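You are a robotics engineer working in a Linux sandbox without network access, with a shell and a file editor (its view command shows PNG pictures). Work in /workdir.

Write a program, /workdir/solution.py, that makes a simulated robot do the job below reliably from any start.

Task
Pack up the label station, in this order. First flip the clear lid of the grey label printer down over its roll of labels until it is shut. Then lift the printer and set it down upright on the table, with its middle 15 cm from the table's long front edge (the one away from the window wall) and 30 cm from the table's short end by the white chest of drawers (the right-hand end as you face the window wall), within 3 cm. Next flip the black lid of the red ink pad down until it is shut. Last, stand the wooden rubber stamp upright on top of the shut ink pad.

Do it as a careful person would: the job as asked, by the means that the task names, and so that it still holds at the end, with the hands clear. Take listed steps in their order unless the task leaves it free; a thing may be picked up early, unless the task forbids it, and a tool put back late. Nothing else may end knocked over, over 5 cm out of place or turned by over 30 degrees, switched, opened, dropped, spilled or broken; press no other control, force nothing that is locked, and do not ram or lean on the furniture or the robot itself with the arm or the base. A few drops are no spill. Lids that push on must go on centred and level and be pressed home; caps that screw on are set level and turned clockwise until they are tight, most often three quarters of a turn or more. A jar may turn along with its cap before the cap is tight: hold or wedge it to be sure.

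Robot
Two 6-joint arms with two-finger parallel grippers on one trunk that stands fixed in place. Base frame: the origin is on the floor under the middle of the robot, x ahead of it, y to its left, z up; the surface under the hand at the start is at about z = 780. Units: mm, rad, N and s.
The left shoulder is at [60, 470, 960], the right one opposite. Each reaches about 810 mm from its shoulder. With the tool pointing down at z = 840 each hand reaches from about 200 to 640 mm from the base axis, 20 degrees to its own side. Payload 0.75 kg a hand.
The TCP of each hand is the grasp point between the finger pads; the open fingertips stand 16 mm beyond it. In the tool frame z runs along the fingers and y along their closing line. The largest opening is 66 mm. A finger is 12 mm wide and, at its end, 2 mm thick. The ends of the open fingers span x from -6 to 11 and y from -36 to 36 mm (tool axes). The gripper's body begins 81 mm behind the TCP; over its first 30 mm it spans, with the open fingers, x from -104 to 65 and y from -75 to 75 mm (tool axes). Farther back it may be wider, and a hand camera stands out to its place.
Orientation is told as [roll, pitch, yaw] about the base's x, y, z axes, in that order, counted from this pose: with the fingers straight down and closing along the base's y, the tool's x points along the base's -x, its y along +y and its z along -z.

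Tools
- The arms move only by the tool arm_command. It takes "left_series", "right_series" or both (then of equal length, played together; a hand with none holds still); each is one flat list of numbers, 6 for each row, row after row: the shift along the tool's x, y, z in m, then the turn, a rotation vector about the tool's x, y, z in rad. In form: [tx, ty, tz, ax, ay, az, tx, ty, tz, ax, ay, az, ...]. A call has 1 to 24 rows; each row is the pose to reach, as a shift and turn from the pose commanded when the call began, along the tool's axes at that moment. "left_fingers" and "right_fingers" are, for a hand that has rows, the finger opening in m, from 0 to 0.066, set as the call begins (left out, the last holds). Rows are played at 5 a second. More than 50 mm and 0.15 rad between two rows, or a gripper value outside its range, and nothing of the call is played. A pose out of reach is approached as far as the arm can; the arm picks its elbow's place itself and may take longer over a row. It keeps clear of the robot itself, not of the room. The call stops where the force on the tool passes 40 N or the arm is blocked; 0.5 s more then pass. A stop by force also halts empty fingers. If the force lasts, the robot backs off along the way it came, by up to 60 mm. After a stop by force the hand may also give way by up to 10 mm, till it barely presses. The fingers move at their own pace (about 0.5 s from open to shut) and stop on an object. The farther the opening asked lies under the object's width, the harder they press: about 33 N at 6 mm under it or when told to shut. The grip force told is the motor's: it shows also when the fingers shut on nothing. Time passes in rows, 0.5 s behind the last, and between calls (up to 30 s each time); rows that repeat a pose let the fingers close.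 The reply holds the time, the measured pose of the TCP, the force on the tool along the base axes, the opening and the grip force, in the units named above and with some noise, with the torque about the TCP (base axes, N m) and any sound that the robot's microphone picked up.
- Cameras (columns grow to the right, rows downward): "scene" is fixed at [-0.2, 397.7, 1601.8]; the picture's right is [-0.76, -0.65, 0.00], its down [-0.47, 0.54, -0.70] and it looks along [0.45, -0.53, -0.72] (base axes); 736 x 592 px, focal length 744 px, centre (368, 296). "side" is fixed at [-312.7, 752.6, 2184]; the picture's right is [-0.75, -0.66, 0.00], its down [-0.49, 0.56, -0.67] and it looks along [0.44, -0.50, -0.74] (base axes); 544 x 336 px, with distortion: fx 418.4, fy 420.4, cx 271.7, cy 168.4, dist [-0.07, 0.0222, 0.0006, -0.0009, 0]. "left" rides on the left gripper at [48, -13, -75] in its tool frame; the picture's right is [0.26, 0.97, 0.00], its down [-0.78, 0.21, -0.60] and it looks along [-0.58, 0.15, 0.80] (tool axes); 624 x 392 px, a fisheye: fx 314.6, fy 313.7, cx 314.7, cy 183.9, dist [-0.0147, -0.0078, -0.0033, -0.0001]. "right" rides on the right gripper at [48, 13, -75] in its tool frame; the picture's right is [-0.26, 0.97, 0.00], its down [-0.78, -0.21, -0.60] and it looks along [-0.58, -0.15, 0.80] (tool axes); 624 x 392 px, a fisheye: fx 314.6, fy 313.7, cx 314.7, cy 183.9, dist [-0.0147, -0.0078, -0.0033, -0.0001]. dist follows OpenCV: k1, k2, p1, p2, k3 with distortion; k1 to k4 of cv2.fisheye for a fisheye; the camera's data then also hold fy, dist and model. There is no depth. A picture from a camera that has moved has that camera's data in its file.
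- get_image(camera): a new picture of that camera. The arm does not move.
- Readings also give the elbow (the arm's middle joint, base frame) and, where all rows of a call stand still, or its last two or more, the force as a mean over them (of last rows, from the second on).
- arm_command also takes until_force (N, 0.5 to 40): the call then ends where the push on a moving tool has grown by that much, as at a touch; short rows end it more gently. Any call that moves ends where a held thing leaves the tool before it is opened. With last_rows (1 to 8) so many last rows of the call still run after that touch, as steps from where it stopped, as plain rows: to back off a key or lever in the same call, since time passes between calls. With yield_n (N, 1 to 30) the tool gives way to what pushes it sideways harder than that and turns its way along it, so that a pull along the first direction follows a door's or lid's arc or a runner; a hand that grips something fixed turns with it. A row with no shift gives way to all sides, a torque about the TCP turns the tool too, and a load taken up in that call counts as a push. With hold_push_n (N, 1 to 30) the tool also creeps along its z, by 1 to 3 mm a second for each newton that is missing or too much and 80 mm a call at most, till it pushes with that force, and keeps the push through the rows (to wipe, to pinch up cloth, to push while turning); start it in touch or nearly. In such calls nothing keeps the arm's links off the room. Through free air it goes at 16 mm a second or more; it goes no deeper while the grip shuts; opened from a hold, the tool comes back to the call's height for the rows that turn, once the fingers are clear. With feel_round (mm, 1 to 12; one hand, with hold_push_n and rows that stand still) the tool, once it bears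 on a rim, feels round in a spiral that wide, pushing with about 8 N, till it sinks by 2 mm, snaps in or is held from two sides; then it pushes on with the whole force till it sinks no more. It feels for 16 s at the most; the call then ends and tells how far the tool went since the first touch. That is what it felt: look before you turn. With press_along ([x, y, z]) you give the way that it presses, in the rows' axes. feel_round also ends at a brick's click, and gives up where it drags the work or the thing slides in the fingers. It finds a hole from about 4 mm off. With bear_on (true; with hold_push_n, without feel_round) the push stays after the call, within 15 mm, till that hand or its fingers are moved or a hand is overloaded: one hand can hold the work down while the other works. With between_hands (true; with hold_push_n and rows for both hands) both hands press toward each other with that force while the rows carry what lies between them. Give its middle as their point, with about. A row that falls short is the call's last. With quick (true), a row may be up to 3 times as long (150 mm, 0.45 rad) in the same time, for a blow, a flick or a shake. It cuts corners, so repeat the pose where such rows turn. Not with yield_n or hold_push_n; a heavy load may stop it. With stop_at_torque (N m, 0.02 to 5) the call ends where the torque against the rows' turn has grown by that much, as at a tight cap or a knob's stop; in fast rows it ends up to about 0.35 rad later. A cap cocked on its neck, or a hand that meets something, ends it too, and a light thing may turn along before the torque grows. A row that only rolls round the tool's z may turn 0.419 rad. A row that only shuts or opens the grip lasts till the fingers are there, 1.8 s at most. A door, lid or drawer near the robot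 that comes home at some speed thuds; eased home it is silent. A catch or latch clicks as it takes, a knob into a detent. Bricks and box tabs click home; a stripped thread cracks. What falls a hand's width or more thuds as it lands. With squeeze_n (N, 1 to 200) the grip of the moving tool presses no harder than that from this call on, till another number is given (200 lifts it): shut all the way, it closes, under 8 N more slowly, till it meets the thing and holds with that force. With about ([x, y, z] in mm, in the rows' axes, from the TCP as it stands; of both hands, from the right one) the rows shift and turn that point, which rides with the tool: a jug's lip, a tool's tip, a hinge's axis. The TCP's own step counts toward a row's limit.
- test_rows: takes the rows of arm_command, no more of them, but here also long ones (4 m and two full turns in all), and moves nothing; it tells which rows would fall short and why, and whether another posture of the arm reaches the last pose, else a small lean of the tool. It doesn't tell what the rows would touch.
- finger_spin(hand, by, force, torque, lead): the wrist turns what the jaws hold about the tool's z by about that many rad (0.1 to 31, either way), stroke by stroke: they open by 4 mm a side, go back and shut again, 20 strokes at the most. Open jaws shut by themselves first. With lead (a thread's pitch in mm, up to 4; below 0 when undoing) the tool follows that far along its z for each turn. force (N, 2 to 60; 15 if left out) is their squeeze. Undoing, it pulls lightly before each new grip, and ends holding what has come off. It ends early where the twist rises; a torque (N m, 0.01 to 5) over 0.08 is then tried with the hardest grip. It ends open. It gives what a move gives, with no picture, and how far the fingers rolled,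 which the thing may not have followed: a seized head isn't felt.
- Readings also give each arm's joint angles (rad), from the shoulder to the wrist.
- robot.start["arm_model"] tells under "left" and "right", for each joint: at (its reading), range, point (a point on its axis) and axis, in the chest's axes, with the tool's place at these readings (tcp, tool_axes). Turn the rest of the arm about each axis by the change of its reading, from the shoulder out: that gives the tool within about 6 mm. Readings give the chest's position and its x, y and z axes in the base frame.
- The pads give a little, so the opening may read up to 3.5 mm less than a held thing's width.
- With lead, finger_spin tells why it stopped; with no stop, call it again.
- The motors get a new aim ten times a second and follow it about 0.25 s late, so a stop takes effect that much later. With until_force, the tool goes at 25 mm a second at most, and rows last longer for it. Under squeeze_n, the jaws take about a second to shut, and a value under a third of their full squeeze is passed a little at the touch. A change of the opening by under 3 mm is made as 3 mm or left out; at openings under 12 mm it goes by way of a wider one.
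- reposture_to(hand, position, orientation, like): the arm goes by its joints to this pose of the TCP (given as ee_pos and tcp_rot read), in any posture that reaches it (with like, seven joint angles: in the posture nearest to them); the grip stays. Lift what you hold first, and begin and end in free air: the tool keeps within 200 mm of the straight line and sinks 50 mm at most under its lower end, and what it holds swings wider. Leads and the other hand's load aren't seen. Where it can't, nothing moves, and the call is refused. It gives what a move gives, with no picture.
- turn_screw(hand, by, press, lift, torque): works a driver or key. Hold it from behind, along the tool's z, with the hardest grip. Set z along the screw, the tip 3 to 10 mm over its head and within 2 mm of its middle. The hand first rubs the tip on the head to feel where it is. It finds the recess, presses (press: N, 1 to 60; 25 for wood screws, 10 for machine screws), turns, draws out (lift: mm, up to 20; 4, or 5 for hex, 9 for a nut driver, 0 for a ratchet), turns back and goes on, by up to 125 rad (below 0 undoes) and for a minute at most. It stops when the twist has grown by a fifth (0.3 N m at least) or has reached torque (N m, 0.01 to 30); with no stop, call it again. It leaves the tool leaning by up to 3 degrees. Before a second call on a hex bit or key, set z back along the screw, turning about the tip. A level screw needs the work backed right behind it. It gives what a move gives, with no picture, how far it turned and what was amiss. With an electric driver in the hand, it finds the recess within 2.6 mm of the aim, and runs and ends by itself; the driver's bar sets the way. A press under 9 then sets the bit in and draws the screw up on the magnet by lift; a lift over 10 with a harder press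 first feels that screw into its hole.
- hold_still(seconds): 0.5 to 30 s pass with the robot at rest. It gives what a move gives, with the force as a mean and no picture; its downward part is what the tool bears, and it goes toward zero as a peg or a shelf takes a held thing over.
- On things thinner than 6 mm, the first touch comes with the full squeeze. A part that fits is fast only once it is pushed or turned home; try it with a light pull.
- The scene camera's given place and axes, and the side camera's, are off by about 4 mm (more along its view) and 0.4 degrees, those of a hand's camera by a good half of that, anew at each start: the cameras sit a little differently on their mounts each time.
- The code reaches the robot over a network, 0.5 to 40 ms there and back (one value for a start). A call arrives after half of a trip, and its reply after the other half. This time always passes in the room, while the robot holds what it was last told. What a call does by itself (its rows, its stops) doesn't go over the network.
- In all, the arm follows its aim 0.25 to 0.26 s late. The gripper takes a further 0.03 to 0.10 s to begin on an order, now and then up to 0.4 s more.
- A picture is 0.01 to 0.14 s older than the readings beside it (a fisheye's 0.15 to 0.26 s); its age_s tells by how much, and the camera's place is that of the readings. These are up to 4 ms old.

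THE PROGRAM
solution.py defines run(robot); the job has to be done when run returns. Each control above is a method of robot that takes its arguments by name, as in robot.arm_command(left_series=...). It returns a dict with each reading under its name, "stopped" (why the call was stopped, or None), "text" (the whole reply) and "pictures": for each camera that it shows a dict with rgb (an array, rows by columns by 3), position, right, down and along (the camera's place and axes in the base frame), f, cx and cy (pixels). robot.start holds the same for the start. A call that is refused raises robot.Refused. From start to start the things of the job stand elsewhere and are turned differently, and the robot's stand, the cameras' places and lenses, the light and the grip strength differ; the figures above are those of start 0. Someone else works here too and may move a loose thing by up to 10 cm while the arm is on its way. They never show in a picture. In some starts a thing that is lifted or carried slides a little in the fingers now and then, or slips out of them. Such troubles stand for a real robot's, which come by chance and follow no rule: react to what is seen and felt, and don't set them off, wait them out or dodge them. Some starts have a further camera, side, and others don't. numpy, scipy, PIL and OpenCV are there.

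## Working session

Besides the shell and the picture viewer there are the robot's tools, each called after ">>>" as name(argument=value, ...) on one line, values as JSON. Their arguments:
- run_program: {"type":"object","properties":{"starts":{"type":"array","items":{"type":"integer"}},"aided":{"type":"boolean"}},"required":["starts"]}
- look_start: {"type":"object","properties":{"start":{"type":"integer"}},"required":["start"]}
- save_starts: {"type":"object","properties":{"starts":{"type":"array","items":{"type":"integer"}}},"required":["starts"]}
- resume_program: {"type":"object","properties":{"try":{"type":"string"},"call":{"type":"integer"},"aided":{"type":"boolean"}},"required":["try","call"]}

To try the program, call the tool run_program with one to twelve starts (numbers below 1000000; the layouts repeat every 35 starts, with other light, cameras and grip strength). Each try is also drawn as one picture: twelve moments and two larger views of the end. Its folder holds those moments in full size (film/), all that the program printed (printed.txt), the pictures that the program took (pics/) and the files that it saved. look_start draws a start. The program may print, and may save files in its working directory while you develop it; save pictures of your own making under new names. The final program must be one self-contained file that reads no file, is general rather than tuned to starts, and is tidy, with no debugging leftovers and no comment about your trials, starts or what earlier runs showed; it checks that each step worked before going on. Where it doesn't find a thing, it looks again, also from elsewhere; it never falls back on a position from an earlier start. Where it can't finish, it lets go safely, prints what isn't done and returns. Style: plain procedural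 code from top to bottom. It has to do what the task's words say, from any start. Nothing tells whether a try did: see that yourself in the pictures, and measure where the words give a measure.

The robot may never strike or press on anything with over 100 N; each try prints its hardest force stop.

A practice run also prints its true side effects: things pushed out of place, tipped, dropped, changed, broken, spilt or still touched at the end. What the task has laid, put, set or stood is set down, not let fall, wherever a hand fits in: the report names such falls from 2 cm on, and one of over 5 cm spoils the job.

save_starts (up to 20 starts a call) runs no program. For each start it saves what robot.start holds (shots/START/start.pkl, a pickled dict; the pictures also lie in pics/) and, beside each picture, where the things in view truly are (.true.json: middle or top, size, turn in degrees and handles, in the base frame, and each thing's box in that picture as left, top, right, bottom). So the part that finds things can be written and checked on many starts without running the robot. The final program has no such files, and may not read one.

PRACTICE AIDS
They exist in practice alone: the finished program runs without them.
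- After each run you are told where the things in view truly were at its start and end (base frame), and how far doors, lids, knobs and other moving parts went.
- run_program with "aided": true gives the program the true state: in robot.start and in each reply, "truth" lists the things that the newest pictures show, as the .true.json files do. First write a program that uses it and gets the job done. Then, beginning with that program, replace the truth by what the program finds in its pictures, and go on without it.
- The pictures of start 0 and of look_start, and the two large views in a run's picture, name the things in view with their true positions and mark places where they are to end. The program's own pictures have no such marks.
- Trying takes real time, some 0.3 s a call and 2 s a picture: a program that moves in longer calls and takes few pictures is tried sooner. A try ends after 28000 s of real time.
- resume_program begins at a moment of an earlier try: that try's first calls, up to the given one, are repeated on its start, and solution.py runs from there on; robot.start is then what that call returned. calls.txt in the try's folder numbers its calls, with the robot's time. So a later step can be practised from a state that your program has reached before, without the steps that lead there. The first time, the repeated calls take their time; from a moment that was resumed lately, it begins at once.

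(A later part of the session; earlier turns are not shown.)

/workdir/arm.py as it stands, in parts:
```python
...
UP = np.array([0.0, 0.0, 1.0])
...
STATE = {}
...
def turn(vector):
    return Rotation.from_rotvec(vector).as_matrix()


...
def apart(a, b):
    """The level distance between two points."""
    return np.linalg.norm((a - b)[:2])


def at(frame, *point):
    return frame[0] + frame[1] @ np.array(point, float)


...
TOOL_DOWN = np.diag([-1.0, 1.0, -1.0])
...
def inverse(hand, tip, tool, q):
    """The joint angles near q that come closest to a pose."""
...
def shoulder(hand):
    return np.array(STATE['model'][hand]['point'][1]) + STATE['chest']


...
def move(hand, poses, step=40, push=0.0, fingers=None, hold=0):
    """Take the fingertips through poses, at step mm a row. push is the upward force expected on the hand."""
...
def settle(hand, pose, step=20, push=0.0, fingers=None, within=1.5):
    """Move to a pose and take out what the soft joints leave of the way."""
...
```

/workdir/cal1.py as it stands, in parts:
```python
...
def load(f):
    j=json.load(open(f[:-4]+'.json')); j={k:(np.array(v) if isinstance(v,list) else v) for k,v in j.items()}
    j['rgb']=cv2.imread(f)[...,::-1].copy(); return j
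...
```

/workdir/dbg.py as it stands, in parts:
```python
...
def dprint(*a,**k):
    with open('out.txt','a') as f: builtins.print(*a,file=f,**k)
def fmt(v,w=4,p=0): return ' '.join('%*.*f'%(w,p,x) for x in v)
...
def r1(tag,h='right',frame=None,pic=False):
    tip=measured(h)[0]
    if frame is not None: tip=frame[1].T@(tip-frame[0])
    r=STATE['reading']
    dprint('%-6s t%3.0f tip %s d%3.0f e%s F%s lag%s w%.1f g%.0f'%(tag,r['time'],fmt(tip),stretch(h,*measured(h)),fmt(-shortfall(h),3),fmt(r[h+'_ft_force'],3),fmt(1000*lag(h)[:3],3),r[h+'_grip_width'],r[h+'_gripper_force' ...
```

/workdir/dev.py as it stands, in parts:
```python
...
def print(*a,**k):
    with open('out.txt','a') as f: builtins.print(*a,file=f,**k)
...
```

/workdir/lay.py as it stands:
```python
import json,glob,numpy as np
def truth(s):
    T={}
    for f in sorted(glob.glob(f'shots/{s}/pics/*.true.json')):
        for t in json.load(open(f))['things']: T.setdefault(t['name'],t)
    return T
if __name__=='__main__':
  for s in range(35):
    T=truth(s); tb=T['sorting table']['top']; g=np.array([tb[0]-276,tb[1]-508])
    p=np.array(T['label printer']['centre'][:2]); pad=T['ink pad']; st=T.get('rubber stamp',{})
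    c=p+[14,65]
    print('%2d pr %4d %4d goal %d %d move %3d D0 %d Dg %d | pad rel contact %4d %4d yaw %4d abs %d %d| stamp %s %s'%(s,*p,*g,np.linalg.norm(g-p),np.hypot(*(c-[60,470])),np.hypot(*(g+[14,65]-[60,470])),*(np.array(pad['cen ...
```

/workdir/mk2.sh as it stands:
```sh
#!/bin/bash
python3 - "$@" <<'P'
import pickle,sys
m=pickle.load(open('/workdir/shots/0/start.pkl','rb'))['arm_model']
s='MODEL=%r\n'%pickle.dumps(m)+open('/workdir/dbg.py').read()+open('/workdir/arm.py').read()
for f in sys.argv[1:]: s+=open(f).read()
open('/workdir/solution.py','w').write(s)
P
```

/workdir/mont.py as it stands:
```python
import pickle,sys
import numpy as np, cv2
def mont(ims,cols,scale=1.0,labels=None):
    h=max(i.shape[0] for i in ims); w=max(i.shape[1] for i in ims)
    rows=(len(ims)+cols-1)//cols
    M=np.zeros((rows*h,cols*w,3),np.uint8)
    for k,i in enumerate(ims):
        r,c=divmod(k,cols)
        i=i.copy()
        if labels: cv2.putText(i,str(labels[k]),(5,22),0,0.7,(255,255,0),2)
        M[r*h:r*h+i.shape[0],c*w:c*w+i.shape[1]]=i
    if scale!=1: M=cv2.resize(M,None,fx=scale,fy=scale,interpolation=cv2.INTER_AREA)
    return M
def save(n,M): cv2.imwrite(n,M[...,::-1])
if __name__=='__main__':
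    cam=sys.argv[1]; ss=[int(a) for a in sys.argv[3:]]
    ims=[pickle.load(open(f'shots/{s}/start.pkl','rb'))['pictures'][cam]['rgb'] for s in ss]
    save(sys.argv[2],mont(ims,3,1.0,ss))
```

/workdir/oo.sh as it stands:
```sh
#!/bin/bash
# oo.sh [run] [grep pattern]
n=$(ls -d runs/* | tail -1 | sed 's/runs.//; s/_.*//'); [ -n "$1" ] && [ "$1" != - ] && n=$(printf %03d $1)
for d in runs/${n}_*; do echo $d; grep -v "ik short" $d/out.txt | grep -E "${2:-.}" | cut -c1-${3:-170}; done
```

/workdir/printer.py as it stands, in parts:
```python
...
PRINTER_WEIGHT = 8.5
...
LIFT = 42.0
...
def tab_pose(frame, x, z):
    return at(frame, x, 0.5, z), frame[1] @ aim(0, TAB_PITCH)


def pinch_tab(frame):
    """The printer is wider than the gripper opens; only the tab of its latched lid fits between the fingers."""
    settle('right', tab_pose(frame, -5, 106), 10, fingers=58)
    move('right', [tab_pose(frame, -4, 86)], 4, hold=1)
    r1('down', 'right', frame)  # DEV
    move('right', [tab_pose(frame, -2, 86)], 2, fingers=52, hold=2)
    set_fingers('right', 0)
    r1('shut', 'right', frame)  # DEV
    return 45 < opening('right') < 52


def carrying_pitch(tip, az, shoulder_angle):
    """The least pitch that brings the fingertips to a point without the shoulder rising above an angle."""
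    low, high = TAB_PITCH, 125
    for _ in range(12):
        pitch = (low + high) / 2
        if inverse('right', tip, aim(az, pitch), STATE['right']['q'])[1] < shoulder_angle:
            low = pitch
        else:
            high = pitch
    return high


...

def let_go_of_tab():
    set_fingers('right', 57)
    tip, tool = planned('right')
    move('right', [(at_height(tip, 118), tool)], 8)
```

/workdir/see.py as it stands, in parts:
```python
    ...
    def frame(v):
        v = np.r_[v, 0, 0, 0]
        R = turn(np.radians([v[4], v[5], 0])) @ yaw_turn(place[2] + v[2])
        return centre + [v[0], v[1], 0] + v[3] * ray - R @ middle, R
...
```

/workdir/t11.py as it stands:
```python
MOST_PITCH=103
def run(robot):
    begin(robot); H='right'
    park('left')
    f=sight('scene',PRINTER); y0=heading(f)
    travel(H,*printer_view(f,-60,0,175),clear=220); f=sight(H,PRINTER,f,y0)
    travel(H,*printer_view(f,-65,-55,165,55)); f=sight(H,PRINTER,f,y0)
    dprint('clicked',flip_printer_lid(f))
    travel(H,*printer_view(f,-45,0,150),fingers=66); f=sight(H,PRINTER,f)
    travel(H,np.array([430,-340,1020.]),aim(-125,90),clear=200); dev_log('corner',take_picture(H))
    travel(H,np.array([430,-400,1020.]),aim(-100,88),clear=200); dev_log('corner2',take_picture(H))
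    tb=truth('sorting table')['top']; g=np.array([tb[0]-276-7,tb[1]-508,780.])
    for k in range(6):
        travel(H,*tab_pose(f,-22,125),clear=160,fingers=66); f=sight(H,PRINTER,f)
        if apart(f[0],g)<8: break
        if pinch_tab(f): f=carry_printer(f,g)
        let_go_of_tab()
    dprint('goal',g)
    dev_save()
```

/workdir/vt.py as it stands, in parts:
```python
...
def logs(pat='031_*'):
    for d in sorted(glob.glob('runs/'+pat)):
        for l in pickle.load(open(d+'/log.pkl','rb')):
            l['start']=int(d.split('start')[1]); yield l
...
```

>>> run_program(starts=[16,25], aided=true)

```text
start 16: the program ran to its end; ended at 98 s after 55 calls; force stops 0; side effects: none; picture: runs/036_start16/film.png
truly, at the start (base frame, mm): printer lid middle [563.0, -15.0, 890.0], turned to 105.0 degrees (shut 0.0, open 105.0); label printer middle [415.0, -15.0, 820.0], turned -90.0 degrees; sorting table top [756.0, 308.0, 780.0], turned -90.0 degrees; ink pad lid middle [498.0, 134.0, 822.0], turned to 100.3 degrees (shut 0.0, open 178.0); rubber stamp middle [396.0, 294.0, 819.0], turned 51.0 degrees; ink pad middle [457.0, 159.0, 787.0], turned -121.0 degrees; printer power switch middle [366.0, 25.0, 859.0], turned to -12.0 degrees (shut -12.0, open 12.0); print key middle [367.0, -55.0, 858.0], slid to -0.0 (shut 0.0, open 3.0); printer lid latch middle [402.0, -60.0, 864.0], slid to -0.0 (shut 0.0, open 6.0); label roll middle [459.0, -15.0, 828.0], turned 0.0 degrees
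truly, at the end (base frame, mm): printer lid middle [523.0, -191.0, 868.0], turned to -0.0 degrees (shut 0.0, open 105.0); label printer middle [468.0, -190.0, 820.0], turned -90.0 degrees; sorting table top [756.0, 308.0, 780.0], turned -90.0 degrees; ink pad lid middle [498.0, 134.0, 822.0], turned to 100.3 degrees (shut 0.0, open 178.0); rubber stamp middle [396.0, 294.0, 819.0], turned 51.0 degrees; ink pad middle [457.0, 159.0, 787.0], turned -121.0 degrees; printer lid latch middle [455.0, -235.0, 864.0], slid to -0.0 (shut 0.0, open 6.0); print key middle [420.0, -230.0, 858.0], slid to -0.0 (shut 0.0, open 3.0); printer power switch middle [420.0, -150.0, 859.0], turned to -12.0 degrees (shut -12.0, open 12.0); label roll middle [529.0, -191.0, 828.0], turned 180.0 degrees; delivery card middle [680.0, -210.0, 780.0], turned -90.0 degrees; parcel scale tare button middle [705.0, -51.0, 809.0], slid to -0.0 (shut 0.0, open 2.0)
truly, parts that move: printer lid turns from 0 (shut) to 105 (open) degrees: 105 at the start, -0 to 105 on the way, -0 at the end; ink pad lid turns from 0 (shut) to 178 (open) degrees: 100.3 at the start, 100.3 to 100.3 on the way, 100.3 at the end; printer power switch turns from -12 (shut) to 12 (open) degrees: -12 at the start, -12 to -12 on the way, -12 at the end; print key slides from 0 (shut) to 3 (open) mm: -0 at the start, -0 to -0 on the way, -0 at the end; printer lid latch slides from 0 (shut) to 6 (open) mm: -0 at the start, -0 to 0.7 on the way, -0 at the end; parcel scale tare button slides from 0 (shut) to 2 (open) mm: -0 at the start, -0 to -0 on the way, -0 at the end

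start 25: the program ran to its end; ended at 110 s after 78 calls; force stops 2, the hardest at 40 N; side effects: none; picture: runs/036_start25/film.png
truly, at the start (base frame, mm): printer lid middle [594.0, -93.0, 890.0], turned to 105.0 degrees (shut 0.0, open 105.0); label printer middle [446.0, -93.0, 820.0], turned -90.0 degrees; sorting table top [656.0, 207.0, 780.0], turned -90.0 degrees; ink pad lid middle [369.0, 21.0, 822.0], turned to 100.3 degrees (shut 0.0, open 178.0); rubber stamp middle [270.0, 193.0, 819.0], turned 54.0 degrees; ink pad middle [381.0, 68.0, 787.0], turned 166.0 degrees; print key middle [398.0, -133.0, 858.0], slid to -0.0 (shut 0.0, open 3.0); printer lid latch middle [433.0, -138.0, 864.0], slid to -0.0 (shut 0.0, open 6.0); printer power switch middle [397.0, -53.0, 859.0], turned to -12.0 degrees (shut -12.0, open 12.0); label roll middle [490.0, -93.0, 828.0], turned 0.0 degrees; parcel scale tare button middle [605.0, -151.0, 809.0], slid to -0.0 (shut 0.0, open 2.0); delivery card middle [580.0, -310.0, 780.0], turned -90.0 degrees
truly, at the end (base frame, mm): printer lid middle [425.0, -314.0, 868.0], turned to -0.0 degrees (shut 0.0, open 105.0); label printer middle [370.0, -313.0, 820.0], turned -90.0 degrees; sorting table top [656.0, 207.0, 780.0], turned -90.0 degrees; ink pad lid middle [369.0, 21.0, 822.0], turned to 100.3 degrees (shut 0.0, open 178.0); rubber stamp middle [270.0, 193.0, 819.0], turned 54.0 degrees; ink pad middle [381.0, 68.0, 787.0], turned 166.0 degrees; printer lid latch middle [357.0, -358.0, 864.0], slid to -0.0 (shut 0.0, open 6.0); printer power switch middle [322.0, -273.0, 859.0], turned to -12.0 degrees (shut -12.0, open 12.0); print key middle [322.0, -353.0, 858.0],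 slid to -0.0 (shut 0.0, open 3.0); label roll middle [426.0, -316.0, 828.0], turned 180.0 degrees; delivery card middle [580.0, -310.0, 780.0], turned -90.0 degrees; parcel scale tare button middle [605.0, -151.0, 809.0], slid to -0.0 (shut 0.0, open 2.0); mailing bag middle [647.0, 425.0, 795.0], turned -70.0 degrees
truly, parts that move: printer lid turns from 0 (shut) to 105 (open) degrees: 105 at the start, -0 to 105 on the way, -0 at the end; ink pad lid turns from 0 (shut) to 178 (open) degrees: 100.3 at the start, 100.3 to 100.3 on the way, 100.3 at the end; print key slides from 0 (shut) to 3 (open) mm: -0 at the start, -0 to -0 on the way, -0 at the end; printer lid latch slides from 0 (shut) to 6 (open) mm: -0 at the start, -0 to 0.3 on the way, -0 at the end; printer power switch turns from -12 (shut) to 12 (open) degrees: -12 at the start, -12 to -12 on the way, -12 at the end; parcel scale tare button slides from 0 (shut) to 2 (open) mm: -0 at the start, -0 to -0 on the way, -0 at the end; booking dial turns from -45 (shut) to 45 (open) degrees: 45 at the start, 45 to 45 on the way, 45 at the end; clear key slides from 0 (shut) to 3 (open) mm: -0 at the start, -0 to -0 on the way, -0 at the end
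```

```bash
cd /workdir && ./oo.sh - . 175
```

```text
runs/036_start16
  t  3 scene printer q0.61 at  420  -14  780 yaw    1 lean 0.0 | true  415  -15 yaw 0 tilt 0
  t  8 right printer q0.75 at  406  -18  770 yaw   -0 lean 3.2 | true  415  -15 yaw 0 tilt 0 zero  0.0  0.0  0.0  0.0  0.0  0.0
  t 12 right printer q0.72 at  423  -12  778 yaw    1 lean 1.3 | true  415  -15 yaw 0 tilt 0 zero  0.1 -0.3 -0.2 -2.2 -1.2 -0.6
  >> ['heard: click']
click0 t 21 tip   23  -36  110 d447 e  1  -1   5 F  1  -0   8 lag  1  -5   1 w0.0 g22 
clicked True
  t 25 right printer q0.84 at  421  -16  780 yaw    1 lean 1.1 | true  415  -15 yaw 0 tilt 0 zero  0.1 -0.4 -0.2 -2.4 -0.7 -0.3
  t 43 right printer q0.77 at  424  -15  781 yaw    1 lean 1.3 | true  415  -15 yaw 0 tilt 0 zero  0.1 -0.3 -0.2 -2.6 -0.9 -0.2
down   t 51 tip   -1   -2   89 d565 e  3  -3   3 F -3  -5   6 lag  3   0   5 w58.0 g0 
shut   t 54 tip    1   -1   86 d566 e  3  -2   0 F -5  -4   4 lag  1   6  16 w47.7 g28 
hop r 580 way   29 -109    0 of   49 -182    0
leg    t 56 tip   -1   -1   90 d568 e  1  -1   0 F  2   3 -13 lag  3  61  28 w47.7 g28 
leg    t 58 tip   -2    0  128 d580 e  0  -0  -0 F -6  -8 -18 lag  7  63  34 w47.7 g28  P  412  -13  860 yaw 0 tilt 2 FL,FR,RL,RR  42  42  37  37
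leg    t 62 tip   28 -110  128 d580 e  2  -1  -0 F 18  15  -8 lag  7  54   9 w47.7 g28  P  428 -122  865 yaw 0 tilt 23 FL,FR,RL,RR  80  81   4   5
leg    t 65 tip   25 -106  110 d570 e -1   3  18 F 12  15   9 lag 10  29  -2 w47.7 g28  P  431 -118  845 yaw -1 tilt 15 FL,FR,RL,RR  48  48  -3  -3
leg    t 66 tip   20 -105  106 d566 e -6   4  20 F -8   1  19 lag 16 -13   0 w47.7 g28 
  t 73 right printer q0.64 at  438 -120  780 yaw    1 lean 1.1 | true  429 -117 yaw 0 tilt 0 zero  0.1 -0.3 -0.2 -2.8 -0.7 -0.3
down   t 79 tip   -3    3   92 d497 e  1   3   6 F  1   2   8 lag  6  -1  -1 w57.8 g0 
shut   t 82 tip   -1    0   91 d498 e  1  -0   5 F-16 -17   3 lag  2  -0  15 w49.6 g28 
hop r 512 way   38  -79    0 of   38  -79    0
leg    t 84 tip    0    4   97 d502 e  2   4   7 F -7  -8 -16 lag  6  49  18 w49.6 g28 
leg    t 86 tip   -1    5  133 d523 e  1   4   5 F-10  -7 -18 lag  8  49  28 w49.6 g28  P  421 -110  860 yaw 1 tilt 10 FL,FR,RL,RR  56  55  22  21
leg    t 89 tip   37  -74  136 d525 e  2   5   8 F -8  -4 -16 lag  9  48  13 w49.6 g28  P  455 -188  865 yaw 1 tilt 17 FL,FR,RL,RR  72  70  15  13
leg    t 92 tip   38  -74  102 d507 e  3   5  10 F 10   8  -3 lag  4  44  -6 w49.4 g27  P  466 -188  830 yaw 0 tilt 6 FL,FR,RL,RR  19  18   0  -1
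leg    t 93 tip   35  -76   92 d501 e  0   4   6 F  3   5   3 lag  5  17  -3 w49.4 g27 
  t 98 right printer q0.77 at  473 -194  780 yaw    1 lean 0.6 | true  468 -190 yaw 0 tilt 0 zero  0.2 -0.3 -0.2 -2.7 -0.5 -0.3
goal [ 473. -200.  780.]
runs/036_start25
  t  4 scene printer q0.63 at  460  -87  780 yaw    0 lean 0.0 | true  446  -93 yaw 0 tilt 0
  t  6 right printer q0.91 at  461  -93  781 yaw    1 lean 3.4 | true  446  -93 yaw 0 tilt 0 zero  0.0  0.0  0.0  0.0  0.0  0.0
  t  9 right printer q0.84 at  443  -91  776 yaw    1 lean 2.3 | true  446  -93 yaw 0 tilt 0 zero -0.0 -0.2 -0.1  2.0  1.4  0.2
  >> ['heard: click']
click3 t 19 tip   22  -32  106 d420 e -0   3   7 F  3   1  11 lag  2 -17  -9 w0.0 g26 
clicked True
  t 23 right printer q0.90 at  445  -83  781 yaw    0 lean 1.4 | true  446  -93 yaw 0 tilt 0 zero -0.0 -0.3 -0.2  2.7  0.6  0.1
  t 35 right printer q0.80 at  442  -82  780 yaw    0 lean 0.6 | true  446  -93 yaw 0 tilt 0 zero -0.1 -0.3 -0.2  3.1  0.9  0.1
down   t 40 tip   -6   -1   87 d525 e -2  -1   1 F  4   5  10 lag  1 -18 -10 w57.3 g0 
shut   t 43 tip   -4   -0   84 d527 e -2  -1  -2 F -8  -7   2 lag  2  -9  -1 w47.6 g33 
hop r 542 way  -17  -55    0 of  -68 -219    0
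leg    t 45 tip   -5   -1   85 d528 e -3  -1  -5 F -2  -4 -15 lag  3  43  18 w47.6 g33 
leg    t 47 tip   -5   -1  124 d547 e -3  -2  -4 F-11 -12 -17 lag  2  37  18 w47.6 g33  P  443  -93  861 yaw 0 tilt 4 FL,FR,RL,RR  47  46  34  33
leg    t 50 tip  -21  -54  127 d546 e -2  -0  -1 F -1   1 -12 lag  4  32   0 w47.6 g32  P  414 -146  867 yaw 0 tilt 22 FL,FR,RL,RR  81  78  11   8
leg    t 52 tip  -27  -51  105 d531 e -8   3  13 F  8  13  11 lag 10  11  -9 w47.6 g33  P  414 -142  844 yaw -2 tilt 14 FL,FR,RL,RR  45  44  -0  -2
leg    t 54 tip  -31  -49  101 d527 e-12   5  15 F-14  -2  19 lag 17 -28  -9 w47.6 g33 
  >> ['stopped in row 4 (right hand): the force on the tool passed its limit at 40 N (the readings are from after the']
  >> ['stopped in row 5 (right hand): the force on the tool passed its limit at 40 N (the readings are from after the']
  t 60 right printer q0.71 at  411 -163  780 yaw   -0 lean 1.2 | true  414 -172 yaw 0 tilt 0 zero -0.1 -0.3 -0.2  3.2  1.0  0.0
down   t 67 tip   -5    2   90 d451 e -0   2   4 F  2   2   6 lag -2  -2 -16 w58.1 g0 
shut   t 70 tip   -3    1   88 d452 e -1   0   2 F-12 -12  -0 lag -2   1  -0 w49.5 g34 
hop r 466 way  -14  -56    0 of  -36 -141    0
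leg    t 71 tip   -3    2   92 d455 e -1   1   2 F -3  -1 -14 lag -0  46  11 w49.5 g33 
leg    t 74 tip   -4    2  130 d483 e -2   1   2 F -6  -4 -16 lag  0  44  13 w49.5 g33  P  407 -169  862 yaw 0 tilt 8 FL,FR,RL,RR  54  53  28  26
leg    t 77 tip  -16  -54  131 d481 e -0   1   3 F  2   2 -11 lag  0  36  -5 w49.5 g33  P  382 -224  867 yaw 0 tilt 23 FL,FR,RL,RR  83  80   9   6
leg    t 79 tip  -17  -53  102 d459 e -0   3  10 F  6   8   2 lag -2  27 -13 w49.5 g33  P  393 -222  835 yaw -1 tilt 9 FL,FR,RL,RR  28  27  -0  -2
leg    t 80 tip  -26  -50   93 d453 e-10   6   7 F -5   6   9 lag 12   2  -9 w49.5 g33 
  t 85 right printer q0.78 at  393 -212  780 yaw    0 lean 0.2 | true  397 -223 yaw 0 tilt 0 zero -0.0 -0.3 -0.2  3.4  1.0  0.1
down   t 92 tip   -5   -1   88 d403 e -1  -2   2 F  3   4  11 lag -2  -7 -20 w57.7 g0 
shut   t 95 tip   -4   -0   85 d405 e -2  -1  -1 F -6  -3   4 lag  1   1  -6 w48.0 g33 
hop r 421 way  -21  -89    0 of  -21  -89    0
leg    t 96 tip   -5   -1   86 d406 e -3  -2  -4 F -0   1 -21 lag -1  61   7 w48.0 g33 
leg    t 98 tip   -3   -4  120 d418 e -1  -4  -8 F  2   1 -23 lag -5  69   8 w48.0 g34  P  397 -227  854 yaw 0 tilt 1 FL,FR,RL,RR  34  35  32  34
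leg    t101 tip  -27  -90  121 d354 e -3  -2  -7 F 16  11 -13 lag -1  58  -4 w48.0 g33  P  372 -312  854 yaw 0 tilt 1 FL,FR,RL,RR  35  35  33  33
leg    t104 tip  -26  -91   92 d340 e -3  -2   0 F  2   2  -2 lag -1  14  -8 w48.0 g33  P  374 -313  827 yaw 0 tilt 0 FL,FR,RL,RR   8   6   8   6
leg    t105 tip  -29  -91   84 d336 e -6  -3  -2 F -6  -0  10 lag -1  -8 -10 w48.0 g33 
  t110 right printer q0.76 at  369 -304  780 yaw    0 lean 0.1 | true  370 -313 yaw 0 tilt 0 zero -0.0 -0.3 -0.2  3.4  1.0  0.1
goal [ 373. -301.  780.]
```

```bash
cd /workdir && python3 - <<'P'
s=open('printer.py').read()
a=s.index('def carrying_pitch'); b=s.index('def let_go_of_tab')
s=s[:a]+'''def holding_pose(frame, shift, roll):
    """The hand's pose when the pinched printer is shifted and tipped about its left bottom edge."""
    edge, R = at(frame, 0, 65, 0), turn(-np.radians(roll) * frame[1][:, 0])
    tip, tool = tab_pose(frame, -2, 86)
    return edge + shift + R @ (tip - edge), R @ tool


def least_roll(frame, shift, shoulder_angle):
    """How far the printer must tip to be shifted without the shoulder rising above an angle."""
    low, high = 0, 45
    for _ in range(12):
        roll = (low + high) / 2
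        if inverse('right', *holding_pose(frame, shift, roll), STATE['right']['q'])[1] < shoulder_angle:
            low = roll
        else:
            high = roll
    return low


def carry_printer(frame, goal):
    """Lift the pinched printer, take it toward the goal and set it down; returns where it should then be.
    Far out the shoulder can hold this load but not raise it. There it stays put while the elbow lifts and
    the wrist swings the printer inward, maybe only a part of the way; it lands on an edge and is eased flat."""
    far = apart(frame[0], shoulder('right')) > 465
    shoulder_angle = STATE['right']['q'][1] if far else -np.inf
    roll = lambda shift: least_roll(frame, shift, shoulder_angle)
    leg = lambda a, b: [holding_pose(frame, s, roll(s)) for s in np.linspace(a, b, 2 + int(np.linalg.norm(b - a) / 8))[1:]]
    way = next(w for w in np.linspace(goal - frame[0], 0 * UP, 21) if roll(w) < MOST_ROLL)
    over, down = way + (LIFT - roll(way)) * UP, way - 2 * UP
    STATE['right']['way'][1] = 0
    dprint('hop r %.0f way %s of %s roll %.0f' % (apart(frame[0], shoulder('right')), fmt(way), fmt(goal - frame[0]), roll(way)))  # DEV
    for poses, step, push in ((leg(0 * UP, 4 * UP), 1.5, -PRINTER_WEIGHT),
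                              (leg(4 * UP, LIFT * UP), 4, -PRINTER_WEIGHT),
                              (leg(LIFT * UP, over), 8, -PRINTER_WEIGHT),
                              (leg(over, way + 6 * UP), 4, -PRINTER_WEIGHT),
                              (leg(way + 6 * UP, down), 1.5, 0),
                              ([holding_pose(frame, down, r) for r in np.r_[np.arange(roll(down), 0, -1.5), 0]], 4, 0)):
        if move('right', poses, step, push):
            break
        r1('leg', 'right', frame, True)  # DEV
    return frame[0] + way, frame[1]


'''+s[b:]
s=s.replace("move('right', [tab_pose(frame, -4, 86)], 4, hold=1)","settle('right', tab_pose(frame, -4, 86), 4, within=2)")
open('printer.py','w').write(s)
P
sed -i 's/MOST_PITCH=103/MOST_ROLL=20/' t11.py; ./mk2.sh see.py look.py printer.py t11.py && python3 -c "import solution"
```

```text
(no output)
```

>>> run_program(starts=[16,25], aided=true)

```text
start 16: the program ran to its end; ended at 105 s after 68 calls; force stops 0; side effects: none; picture: runs/037_start16/film.png
truly, at the start (base frame, mm): printer lid middle [563.0, -15.0, 890.0], turned to 105.0 degrees (shut 0.0, open 105.0); label printer middle [415.0, -15.0, 820.0], turned -90.0 degrees; sorting table top [756.0, 308.0, 780.0], turned -90.0 degrees; ink pad lid middle [498.0, 134.0, 822.0], turned to 100.3 degrees (shut 0.0, open 178.0); rubber stamp middle [396.0, 294.0, 819.0], turned 51.0 degrees; ink pad middle [457.0, 159.0, 787.0], turned -121.0 degrees; printer power switch middle [366.0, 25.0, 859.0], turned to -12.0 degrees (shut -12.0, open 12.0); print key middle [367.0, -55.0, 858.0], slid to -0.0 (shut 0.0, open 3.0); printer lid latch middle [402.0, -60.0, 864.0], slid to -0.0 (shut 0.0, open 6.0);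 label roll middle [459.0, -15.0, 828.0], turned 0.0 degrees
truly, at the end (base frame, mm): printer lid middle [520.0, -193.0, 868.0], turned to 0.3 degrees (shut 0.0, open 105.0); label printer middle [465.0, -199.0, 820.0], turned -84.0 degrees; sorting table top [756.0, 308.0, 780.0], turned -90.0 degrees; ink pad lid middle [498.0, 134.0, 822.0], turned to 100.3 degrees (shut 0.0, open 178.0); rubber stamp middle [396.0, 294.0, 819.0], turned 51.0 degrees; ink pad middle [457.0, 159.0, 787.0], turned -121.0 degrees; printer lid latch middle [457.0, -245.0, 864.0], slid to -0.0 (shut 0.0, open 6.0); printer power switch middle [413.0, -164.0, 859.0], turned to -12.0 degrees (shut -12.0, open 12.0); print key middle [422.0, -243.0, 858.0], slid to -0.0 (shut 0.0, open 3.0); label roll middle [515.0, -191.0, 828.0], turned -174.0 degrees; delivery card middle [680.0, -210.0, 780.0], turned -90.0 degrees; parcel scale tare button middle [705.0, -51.0, 809.0], slid to -0.0 (shut 0.0, open 2.0)
truly, parts that move: printer lid turns from 0 (shut) to 105 (open) degrees: 105 at the start, -0 to 105 on the way, 0.3 at the end; ink pad lid turns from 0 (shut) to 178 (open) degrees: 100.3 at the start, 100.3 to 100.3 on the way, 100.3 at the end; printer power switch turns from -12 (shut) to 12 (open) degrees: -12 at the start, -12 to -12 on the way, -12 at the end; print key slides from 0 (shut) to 3 (open) mm: -0 at the start, -0 to -0 on the way, -0 at the end; printer lid latch slides from 0 (shut) to 6 (open) mm: -0 at the start, -0 to 3.6 on the way, -0 at the end; parcel scale tare button slides from 0 (shut) to 2 (open) mm: -0 at the start, -0 to -0 on the way, -0 at the end

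start 25: the program ran to its end; ended at 126 s after 98 calls; force stops 1, the hardest at 40 N; side effects: none; picture: runs/037_start25/film.png
truly, at the start (base frame, mm): printer lid middle [594.0, -93.0, 890.0], turned to 105.0 degrees (shut 0.0, open 105.0); label printer middle [446.0, -93.0, 820.0], turned -90.0 degrees; sorting table top [656.0, 207.0, 780.0], turned -90.0 degrees; ink pad lid middle [369.0, 21.0, 822.0], turned to 100.3 degrees (shut 0.0, open 178.0); rubber stamp middle [270.0, 193.0, 819.0], turned 54.0 degrees; ink pad middle [381.0, 68.0, 787.0], turned 166.0 degrees; print key middle [398.0, -133.0, 858.0], slid to -0.0 (shut 0.0, open 3.0); printer lid latch middle [433.0, -138.0, 864.0], slid to -0.0 (shut 0.0, open 6.0); printer power switch middle [397.0, -53.0, 859.0], turned to -12.0 degrees (shut -12.0, open 12.0); label roll middle [490.0, -93.0, 828.0], turned 0.0 degrees; parcel scale tare button middle [605.0, -151.0, 809.0], slid to -0.0 (shut 0.0, open 2.0); delivery card middle [580.0, -310.0, 780.0], turned -90.0 degrees
truly, at the end (base frame, mm): printer lid middle [429.0, -310.0, 868.0], turned to 0.3 degrees (shut 0.0, open 105.0); label printer middle [374.0, -310.0, 820.0], turned -90.0 degrees; sorting table top [656.0, 207.0, 780.0], turned -90.0 degrees; ink pad lid middle [369.0, 21.0, 822.0], turned to 100.3 degrees (shut 0.0, open 178.0); rubber stamp middle [270.0, 193.0, 819.0], turned 54.0 degrees; ink pad middle [381.0, 68.0, 787.0], turned 166.0 degrees; printer lid latch middle [361.0, -355.0, 864.0], slid to -0.0 (shut 0.0, open 6.0); print key middle [326.0, -350.0, 858.0], slid to -0.0 (shut 0.0, open 3.0); printer power switch middle [326.0, -270.0, 859.0], turned to -12.0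 degrees (shut -12.0, open 12.0); label roll middle [418.0, -307.0, 828.0], turned 0.0 degrees; delivery card middle [580.0, -310.0, 780.0], turned -90.0 degrees; parcel scale tare button middle [605.0, -151.0, 809.0], slid to -0.0 (shut 0.0, open 2.0); mailing bag middle [647.0, 425.0, 795.0], turned -70.0 degrees
truly, parts that move: printer lid turns from 0 (shut) to 105 (open) degrees: 105 at the start, -0 to 105 on the way, 0.3 at the end; ink pad lid turns from 0 (shut) to 178 (open) degrees: 100.3 at the start, 100.3 to 100.3 on the way, 100.3 at the end; print key slides from 0 (shut) to 3 (open) mm: -0 at the start, -0 to -0 on the way, -0 at the end; printer lid latch slides from 0 (shut) to 6 (open) mm: -0 at the start, -0 to 2.8 on the way, -0 at the end; printer power switch turns from -12 (shut) to 12 (open) degrees: -12 at the start, -12 to -12 on the way, -12 at the end; parcel scale tare button slides from 0 (shut) to 2 (open) mm: -0 at the start, -0 to -0 on the way, -0 at the end; booking dial turns from -45 (shut) to 45 (open) degrees: 45 at the start, 45 to 45 on the way, 45 at the end; clear key slides from 0 (shut) to 3 (open) mm: -0 at the start, -0 to -0 on the way, -0 at the end
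```

```bash
cd /workdir && ./oo.sh - 'hop|leg|down|shut|stopped|goal' 175
```

```text
runs/037_start16
down   t 52 tip   -2   -1   84 d565 e  2  -1  -2 F -6 -12   1 lag -4   8   6 w58.0 g0 
shut   t 54 tip   -2   -0   86 d567 e  0  -1   0 F  1  -1   7 lag -3   9  11 w47.7 g28 
hop r 580 way   35 -128    0 of   50 -183    0 roll 20
leg    t 56 tip   -5    4   89 d569 e -3   3  -1 F -2  -3 -16 lag  2  68  25 w47.7 g28  P  412   -9  822 yaw 1 tilt 0 FL,FR,RL,RR   3   1   3   1
leg    t 59 tip   -7    5  127 d580 e -5   3  -2 F -4  -6 -19 lag  2  66  33 w47.7 g28  P  410   -8  859 yaw 1 tilt 0 FL,FR,RL,RR  40  40  38  38
leg    t 63 tip   25  -89  124 d576 e -6   5  -2 F 16  22 -10 lag  6  62  14 w47.7 g29  P  444 -115  858 yaw 2 tilt 19 FL,FR,RL,RR  20  63  18  61
leg    t 65 tip   26  -90  109 d571 e -5   5   1 F 16  20 -10 lag  5  61   7 w47.7 g27  P  445 -116  844 yaw 1 tilt 19 FL,FR,RL,RR   6  48   4  46
leg    t 66 tip   24  -91  101 d568 e -7   5   0 F 11  17   5 lag  7  27   1 w47.7 g28  P  444 -117  836 yaw 1 tilt 19 FL,FR,RL,RR  -3  39  -3  39
leg    t 70 tip   24 -121   86 d496 e -7   7   2 F 10  14   2 lag 17  39  -3 w47.7 g28  P  444 -133  820 yaw 1 tilt 1 FL,FR,RL,RR   1  -1   1  -1
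down   t 84 tip   -4    2   91 d496 e -0   2   5 F  1   8  27 lag 16 -36  -9 w57.8 g0 
shut   t 87 tip   -4   -1   89 d497 e -2  -2   3 F-15  -7  22 lag 12 -34   9 w49.5 g28 
hop r 514 way   22  -64    0 of   22  -64    0 roll 9
leg    t 88 tip   -1   -0   92 d499 e  2  -2   1 F-16 -15 -10 lag  5  19  22 w49.6 g28  P  448 -132  820 yaw 2 tilt 0 FL,FR,RL,RR   1   1  -1  -1
leg    t 92 tip   -0    3  132 d522 e  2  -3  -0 F-16 -17 -14 lag  2  24  24 w49.5 g28  P  444 -129  860 yaw 2 tilt 6 FL,FR,RL,RR  42  50  28  36
leg    t 94 tip   19  -47  129 d520 e  1  -1  -1 F  1   0  -7 lag  6  24   6 w49.5 g28  P  465 -186  858 yaw 2 tilt 12 FL,FR,RL,RR  34  58  17  41
leg    t 96 tip   18  -51  101 d505 e -0  -1  -0 F  4   6  -0 lag 10  25   0 w49.6 g28  P  467 -187  830 yaw 2 tilt 8 FL,FR,RL,RR   3  23  -3  17
leg    t 98 tip   19  -63   88 d497 e  2 -11  -5 F -1  -3   9 lag -5  -6   5 w47.9 g23  P  469 -190  820 yaw 2 tilt 1 FL,FR,RL,RR  -1   1  -1   1
leg    t100 tip   20  -67   88 d474 e  2  -2   4 F  7   8  14 lag 11   3 -12 w47.1 g27  P  470 -193  823 yaw 2 tilt 3 FL,FR,RL,RR   7  -1   7  -1
goal [ 473. -200.  780.]
runs/037_start25
down   t 44 tip   -4    1   83 d526 e -0   0  -3 F  4   5  10 lag  1 -11  -9 w57.7 g1 
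shut   t 47 tip   -3    1   83 d528 e -1   0  -3 F-16 -18   0 lag  1  -8  -1 w47.2 g33 
hop r 542 way  -23  -77    0 of  -66 -219    0 roll 18
leg    t 49 tip   -3    2   85 d529 e -1   1  -6 F -7  -9 -16 lag -2  45  18 w47.2 g33  P  447  -92  821 yaw 0 tilt 0 FL,FR,RL,RR   1   1   1   1
leg    t 52 tip   -2    5  126 d548 e  0   1  -5 F -8 -10 -18 lag -4  47  17 w47.2 g33  P  448  -89  863 yaw 1 tilt 2 FL,FR,RL,RR  41  45  41  45
leg    t 55 tip  -25  -40  122 d541 e -0   3  -5 F 10  12 -10 lag -3  40  -4 w47.2 g33  P  423 -147  859 yaw 1 tilt 19 FL,FR,RL,RR  20  63  18  61
leg    t 57 tip  -26  -41  107 d535 e -1   4  -1 F  9  15  -8 lag  3  41 -13 w47.2 g33  P  422 -147  845 yaw 1 tilt 18 FL,FR,RL,RR   8  48   6  46
leg    t 58 tip  -29  -42   98 d529 e -4   3  -2 F -1   2   2 lag  6   8 -11 w47.2 g33  P  420 -148  835 yaw 1 tilt 18 FL,FR,RL,RR  -3  36  -3  36
leg    t 62 tip  -28  -72   83 d458 e -3   4  -1 F 10  15   3 lag  8  19 -13 w47.2 g32  P  420 -164  821 yaw 1 tilt 1 FL,FR,RL,RR   3  -1   3  -1
down   t 76 tip   -4    1   83 d458 e  0   0  -3 F -5  -5  12 lag  3 -26  -2 w58.1 g1 
shut   t 78 tip   -4    1   79 d460 e -2   1  -7 F-12  -9   8 lag  3 -18  10 w46.4 g34 
hop r 476 way  -21  -74    0 of  -41 -148    0 roll 19
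leg    t 80 tip   -0    3   85 d465 e  2   1  -5 F  1   0 -11 lag -4  29  14 w46.4 g34  P  424 -161  826 yaw 1 tilt 0 FL,FR,RL,RR   5   5   7   7
leg    t 84 tip    0    9  127 d491 e  2   1  -6 F -7  -9 -17 lag -5  30  21 w46.4 g33  P  424 -158  866 yaw 1 tilt 4 FL,FR,RL,RR  40  50  42  52
leg    t 86 tip  -23  -36  121 d480 e  1   3  -6 F  7   8  -9 lag -3  25  -1 w46.4 g33  P  400 -213  861 yaw 2 tilt 20 FL,FR,RL,RR  21  67  20  65
leg    t 88 tip  -23  -38  104 d469 e  1   3  -5 F  6   9  -8 lag  2  25  -5 w46.4 g33  P  400 -215  844 yaw 1 tilt 19 FL,FR,RL,RR   6  48   4  46
leg    t 90 tip  -26  -42   94 d463 e -2   1  -6 F  0   3   6 lag  5  -2  -7 w46.4 g32  P  397 -218  835 yaw 1 tilt 18 FL,FR,RL,RR  -3  36  -3  36
leg    t 93 tip  -25  -70   79 d397 e -1   4  -5 F  8  13   5 lag  9   9  -7 w46.0 g33  P  398 -233  820 yaw 1 tilt 1 FL,FR,RL,RR   1  -1   1  -1
  >> ['stopped in row 2 (right hand): the force on the tool passed its limit at 40 N (the readings are from after the']
down   t107 tip   -6    1   82 d398 e -0  -0  -0 F  8   9  -8 lag  1  -1   1 w57.3 g0 
shut   t110 tip   -3   -2   90 d399 e -0  -3   4 F  4   4 -10 lag -1  22  15 w48.8 g33 
hop r 416 way  -21  -79    0 of  -21  -79    0 roll 0
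leg    t111 tip    0   -1  102 d402 e  2  -1  12 F  1   1 -23 lag -1  32  17 w48.8 g33  P  403 -230  835 yaw 0 tilt 3 FL,FR,RL,RR  17   9  21  13
leg    t114 tip   -2   -1  140 d414 e  0  -2  12 F  2   1 -23 lag -1  30  22 w48.8 g33  P  402 -230  872 yaw 0 tilt 4 FL,FR,RL,RR  55  47  57  49
leg    t116 tip  -25  -78  140 d358 e  1  -0  12 F 16  10 -13 lag -2  19   2 w48.8 g33  P  380 -306  873 yaw 0 tilt 4 FL,FR,RL,RR  56  47  60  51
leg    t119 tip  -23  -79  111 d342 e  3  -1  19 F  1  -1  -2 lag -2 -29   5 w48.8 g33  P  382 -308  844 yaw 0 tilt 5 FL,FR,RL,RR  26  17  32  23
leg    t121 tip  -28  -80   92 d337 e -2  -3   8 F -2   1  -3 lag -2 -27   6 w48.8 g33  P  375 -310  825 yaw 0 tilt 3 FL,FR,RL,RR   9   1   9   1
leg    t122 tip  -28  -80   91 d337 e -2  -3   7 F -2   1  -3 lag -2 -26   6 w48.8 g33  P  375 -310  824 yaw 0 tilt 3 FL,FR,RL,RR   8   0   8   0
goal [ 373. -301.  780.]
```

```bash
cd /workdir && ls runs/033_start1/pics | head -30; grep -n "get_image" runs/033_start1/calls.txt | head -20
```

```text
000_left.json
000_left.png
000_right.json
000_right.png
000_scene.json
000_scene.png
000_side.json
000_side.png
002_scene.json
002_scene.png
005_right.json
005_right.png
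007_right.json
007_right.png
013_scene.json
013_scene.png
021_right.json
021_right.png
024_right.json
024_right.png
026_right.json
026_right.png
029_right.json
029_right.png
033_right.json
033_right.png
037_right.json
037_right.png
041_scene.json
041_scene.png
2:2 3.2 s get_image
4:4 8.6 s get_image
6:6 12.3 s get_image
10:10 24.3 s get_image
16:16 37.5 s get_image
18:18 43.4 s get_image
20:20 45.8 s get_image
22:22 50.0 s get_image
26:26 54.6 s get_image
29:29 57.7 s get_image
32:32 61.6 s get_image
34:34 62.6 s get_image
36:36 65.5 s get_image
46:46 99.2 s get_image
```

```bash
cd /workdir && python3 -c "
from mont import *
from PIL import Image
ims=[np.array(Image.open('runs/033_start1/pics/%s_right.png'%n).convert('RGB')) for n in ('029','033','037')]
ims=[(255*(i/255.)**0.6).astype(np.uint8)[20:300,150:500] for i in ims]
save('v/a.png',mont([cv2.resize(i,None,fx=1.5,fy=1.5,interpolation=cv2.INTER_CUBIC) for i in ims],3))"
```

```text
(no output)
```

View /workdir/v/a.png

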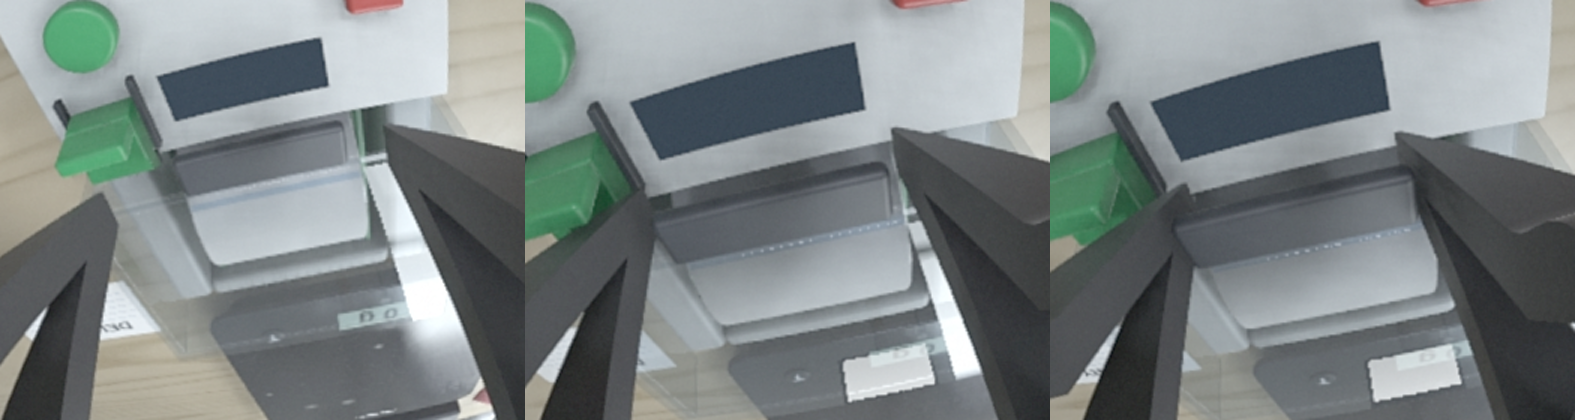

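```bash
cd /workdir && cat > /tmp/f.py <<'P'
exec(open('vt.py').read())
ims=[];lab=[]
seen=set()
for l in list(logs('03[1-7]_*')):
    if l['hand']!='right' or l['start'] in seen or l['width']['right']<65 or 'printer' not in l['tag']: continue
    seen.add(l['start'])
    i=(255*(l['pic']['rgb']/255.)**0.6).astype(np.uint8)[70:230,170:470]
    i=cv2.resize(i,None,fx=1.7,fy=1.7,interpolation=cv2.INTER_CUBIC)
    for (u,v) in ((220,150),(420,100)): cv2.drawMarker(i,(int((u-170)*1.7),int((v-70)*1.7)),(255,0,0),0,12,1)
    ims.append(i); lab.append(l['start'])
save('v/a.png',mont(ims[:9],3,1.0,lab))
P
python3 /tmp/f.py
```

```text
Traceback (most recent call last):
  File "/tmp/f.py", line 4, in <module>
    for l in list(logs('03[1-7]_*')):
             ~~~~^^^^^^^^^^^^^^^^^^^
  File "<string>", line 8, in logs
FileNotFoundError: [Errno 2] No such file or directory: 'runs/032_start1/log.pkl'
```

View /workdir/v/a.png

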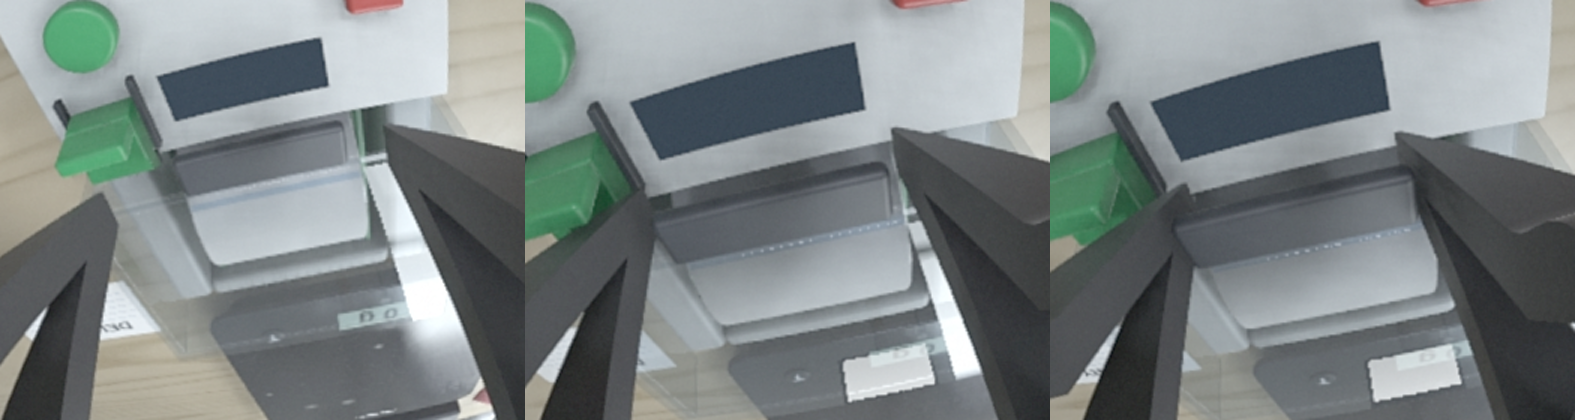

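```bash
cd /workdir && sed -i "s#for d in sorted(glob.glob('runs/'+pat)):#for d in sorted(p[:-8] for p in glob.glob('runs/'+pat+'/log.pkl')):#" vt.py && python3 /tmp/f.py && echo ok
```

```text
Traceback (most recent call last):
  File "/tmp/f.py", line 5, in <module>
    if l['hand']!='right' or l['start'] in seen or l['width']['right']<65 or 'printer' not in l['tag']: continue
                                                   ~~~~~~~~~~^^^^^^^^^
TypeError: 'float' object is not subscriptable
```

View /workdir/v/a.png

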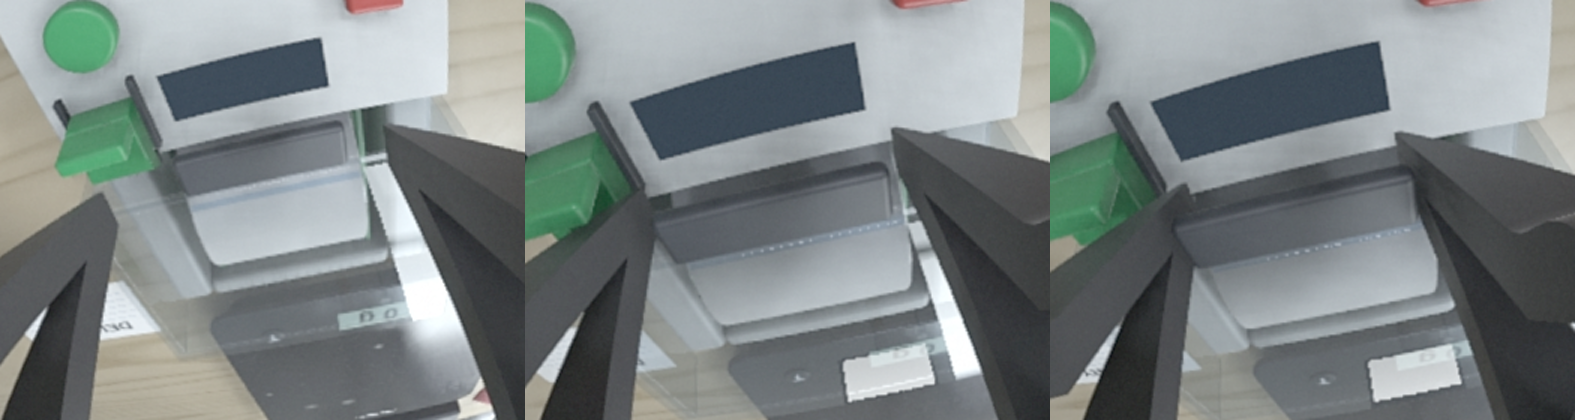

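```bash
cd /workdir && cat > /tmp/f.py <<'P'
exec(open('vt.py').read())
ims=[];lab=[]
for s in (0,1,8,12,16,23,25,29,31):
    p=pickle.load(open(f'shots/{s}/start.pkl','rb'))['pictures']['right']
    i=(255*(p['rgb']/255.)**0.6).astype(np.uint8)[70:230,170:470]
    i=cv2.resize(i,None,fx=1.5,fy=1.5,interpolation=cv2.INTER_CUBIC)
    for (u,v) in ((220,150),(420,100)): cv2.drawMarker(i,(int((u-170)*1.5),int((v-70)*1.5)),(255,0,0),0,12,1)
    ims.append(i); lab.append(s)
    st=pickle.load(open(f'shots/{s}/start.pkl','rb'))
    R=Rotation.from_euler('xyz', st['right_tcp_rot']).as_matrix() @ TOOL_DOWN
    print(s,p['f'],p['cx'],p['cy'],R.T@(p['position']-np.array(st['right_ee_pos'])),(R.T@p['along']*100),st['right_grip_width'])
save('v/a.png',mont(ims[:9],3,1.0,lab))
P
python3 /tmp/f.py
```

```text
0 314.6 314.7 183.9 [ 47.9  12.7 -74.9] [-57.6 -15.3  80.3] 65.9
1 314.6 314.7 183.9 [ 47.6  13.1 -74.5] [-57.5 -15.3  80.4] 65.9
8 314.6 314.7 183.9 [ 47.4  12.4 -74.7] [-57.9 -15.1  80.1] 66.0
12 314.6 314.7 183.9 [ 48.2  12.3 -74.8] [-57.7 -15.1  80.3] 66.0
16 314.6 314.7 183.9 [ 47.6  13.  -74.9] [-57.6 -15.1  80.3] 66.0
23 314.6 314.7 183.9 [ 47.7  12.5 -74.8] [-57.5 -15.4  80.4] 66.0
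25 314.6 314.7 183.9 [ 47.3  12.5 -74.5] [-57.6 -15.1  80.3] 65.9
29 314.6 314.7 183.9 [ 47.9  12.3 -75. ] [-57.7 -15.3  80.2] 65.9
31 314.6 314.7 183.9 [ 48.1  12.4 -74.6] [-57.7 -15.3  80.3] 66.0
```

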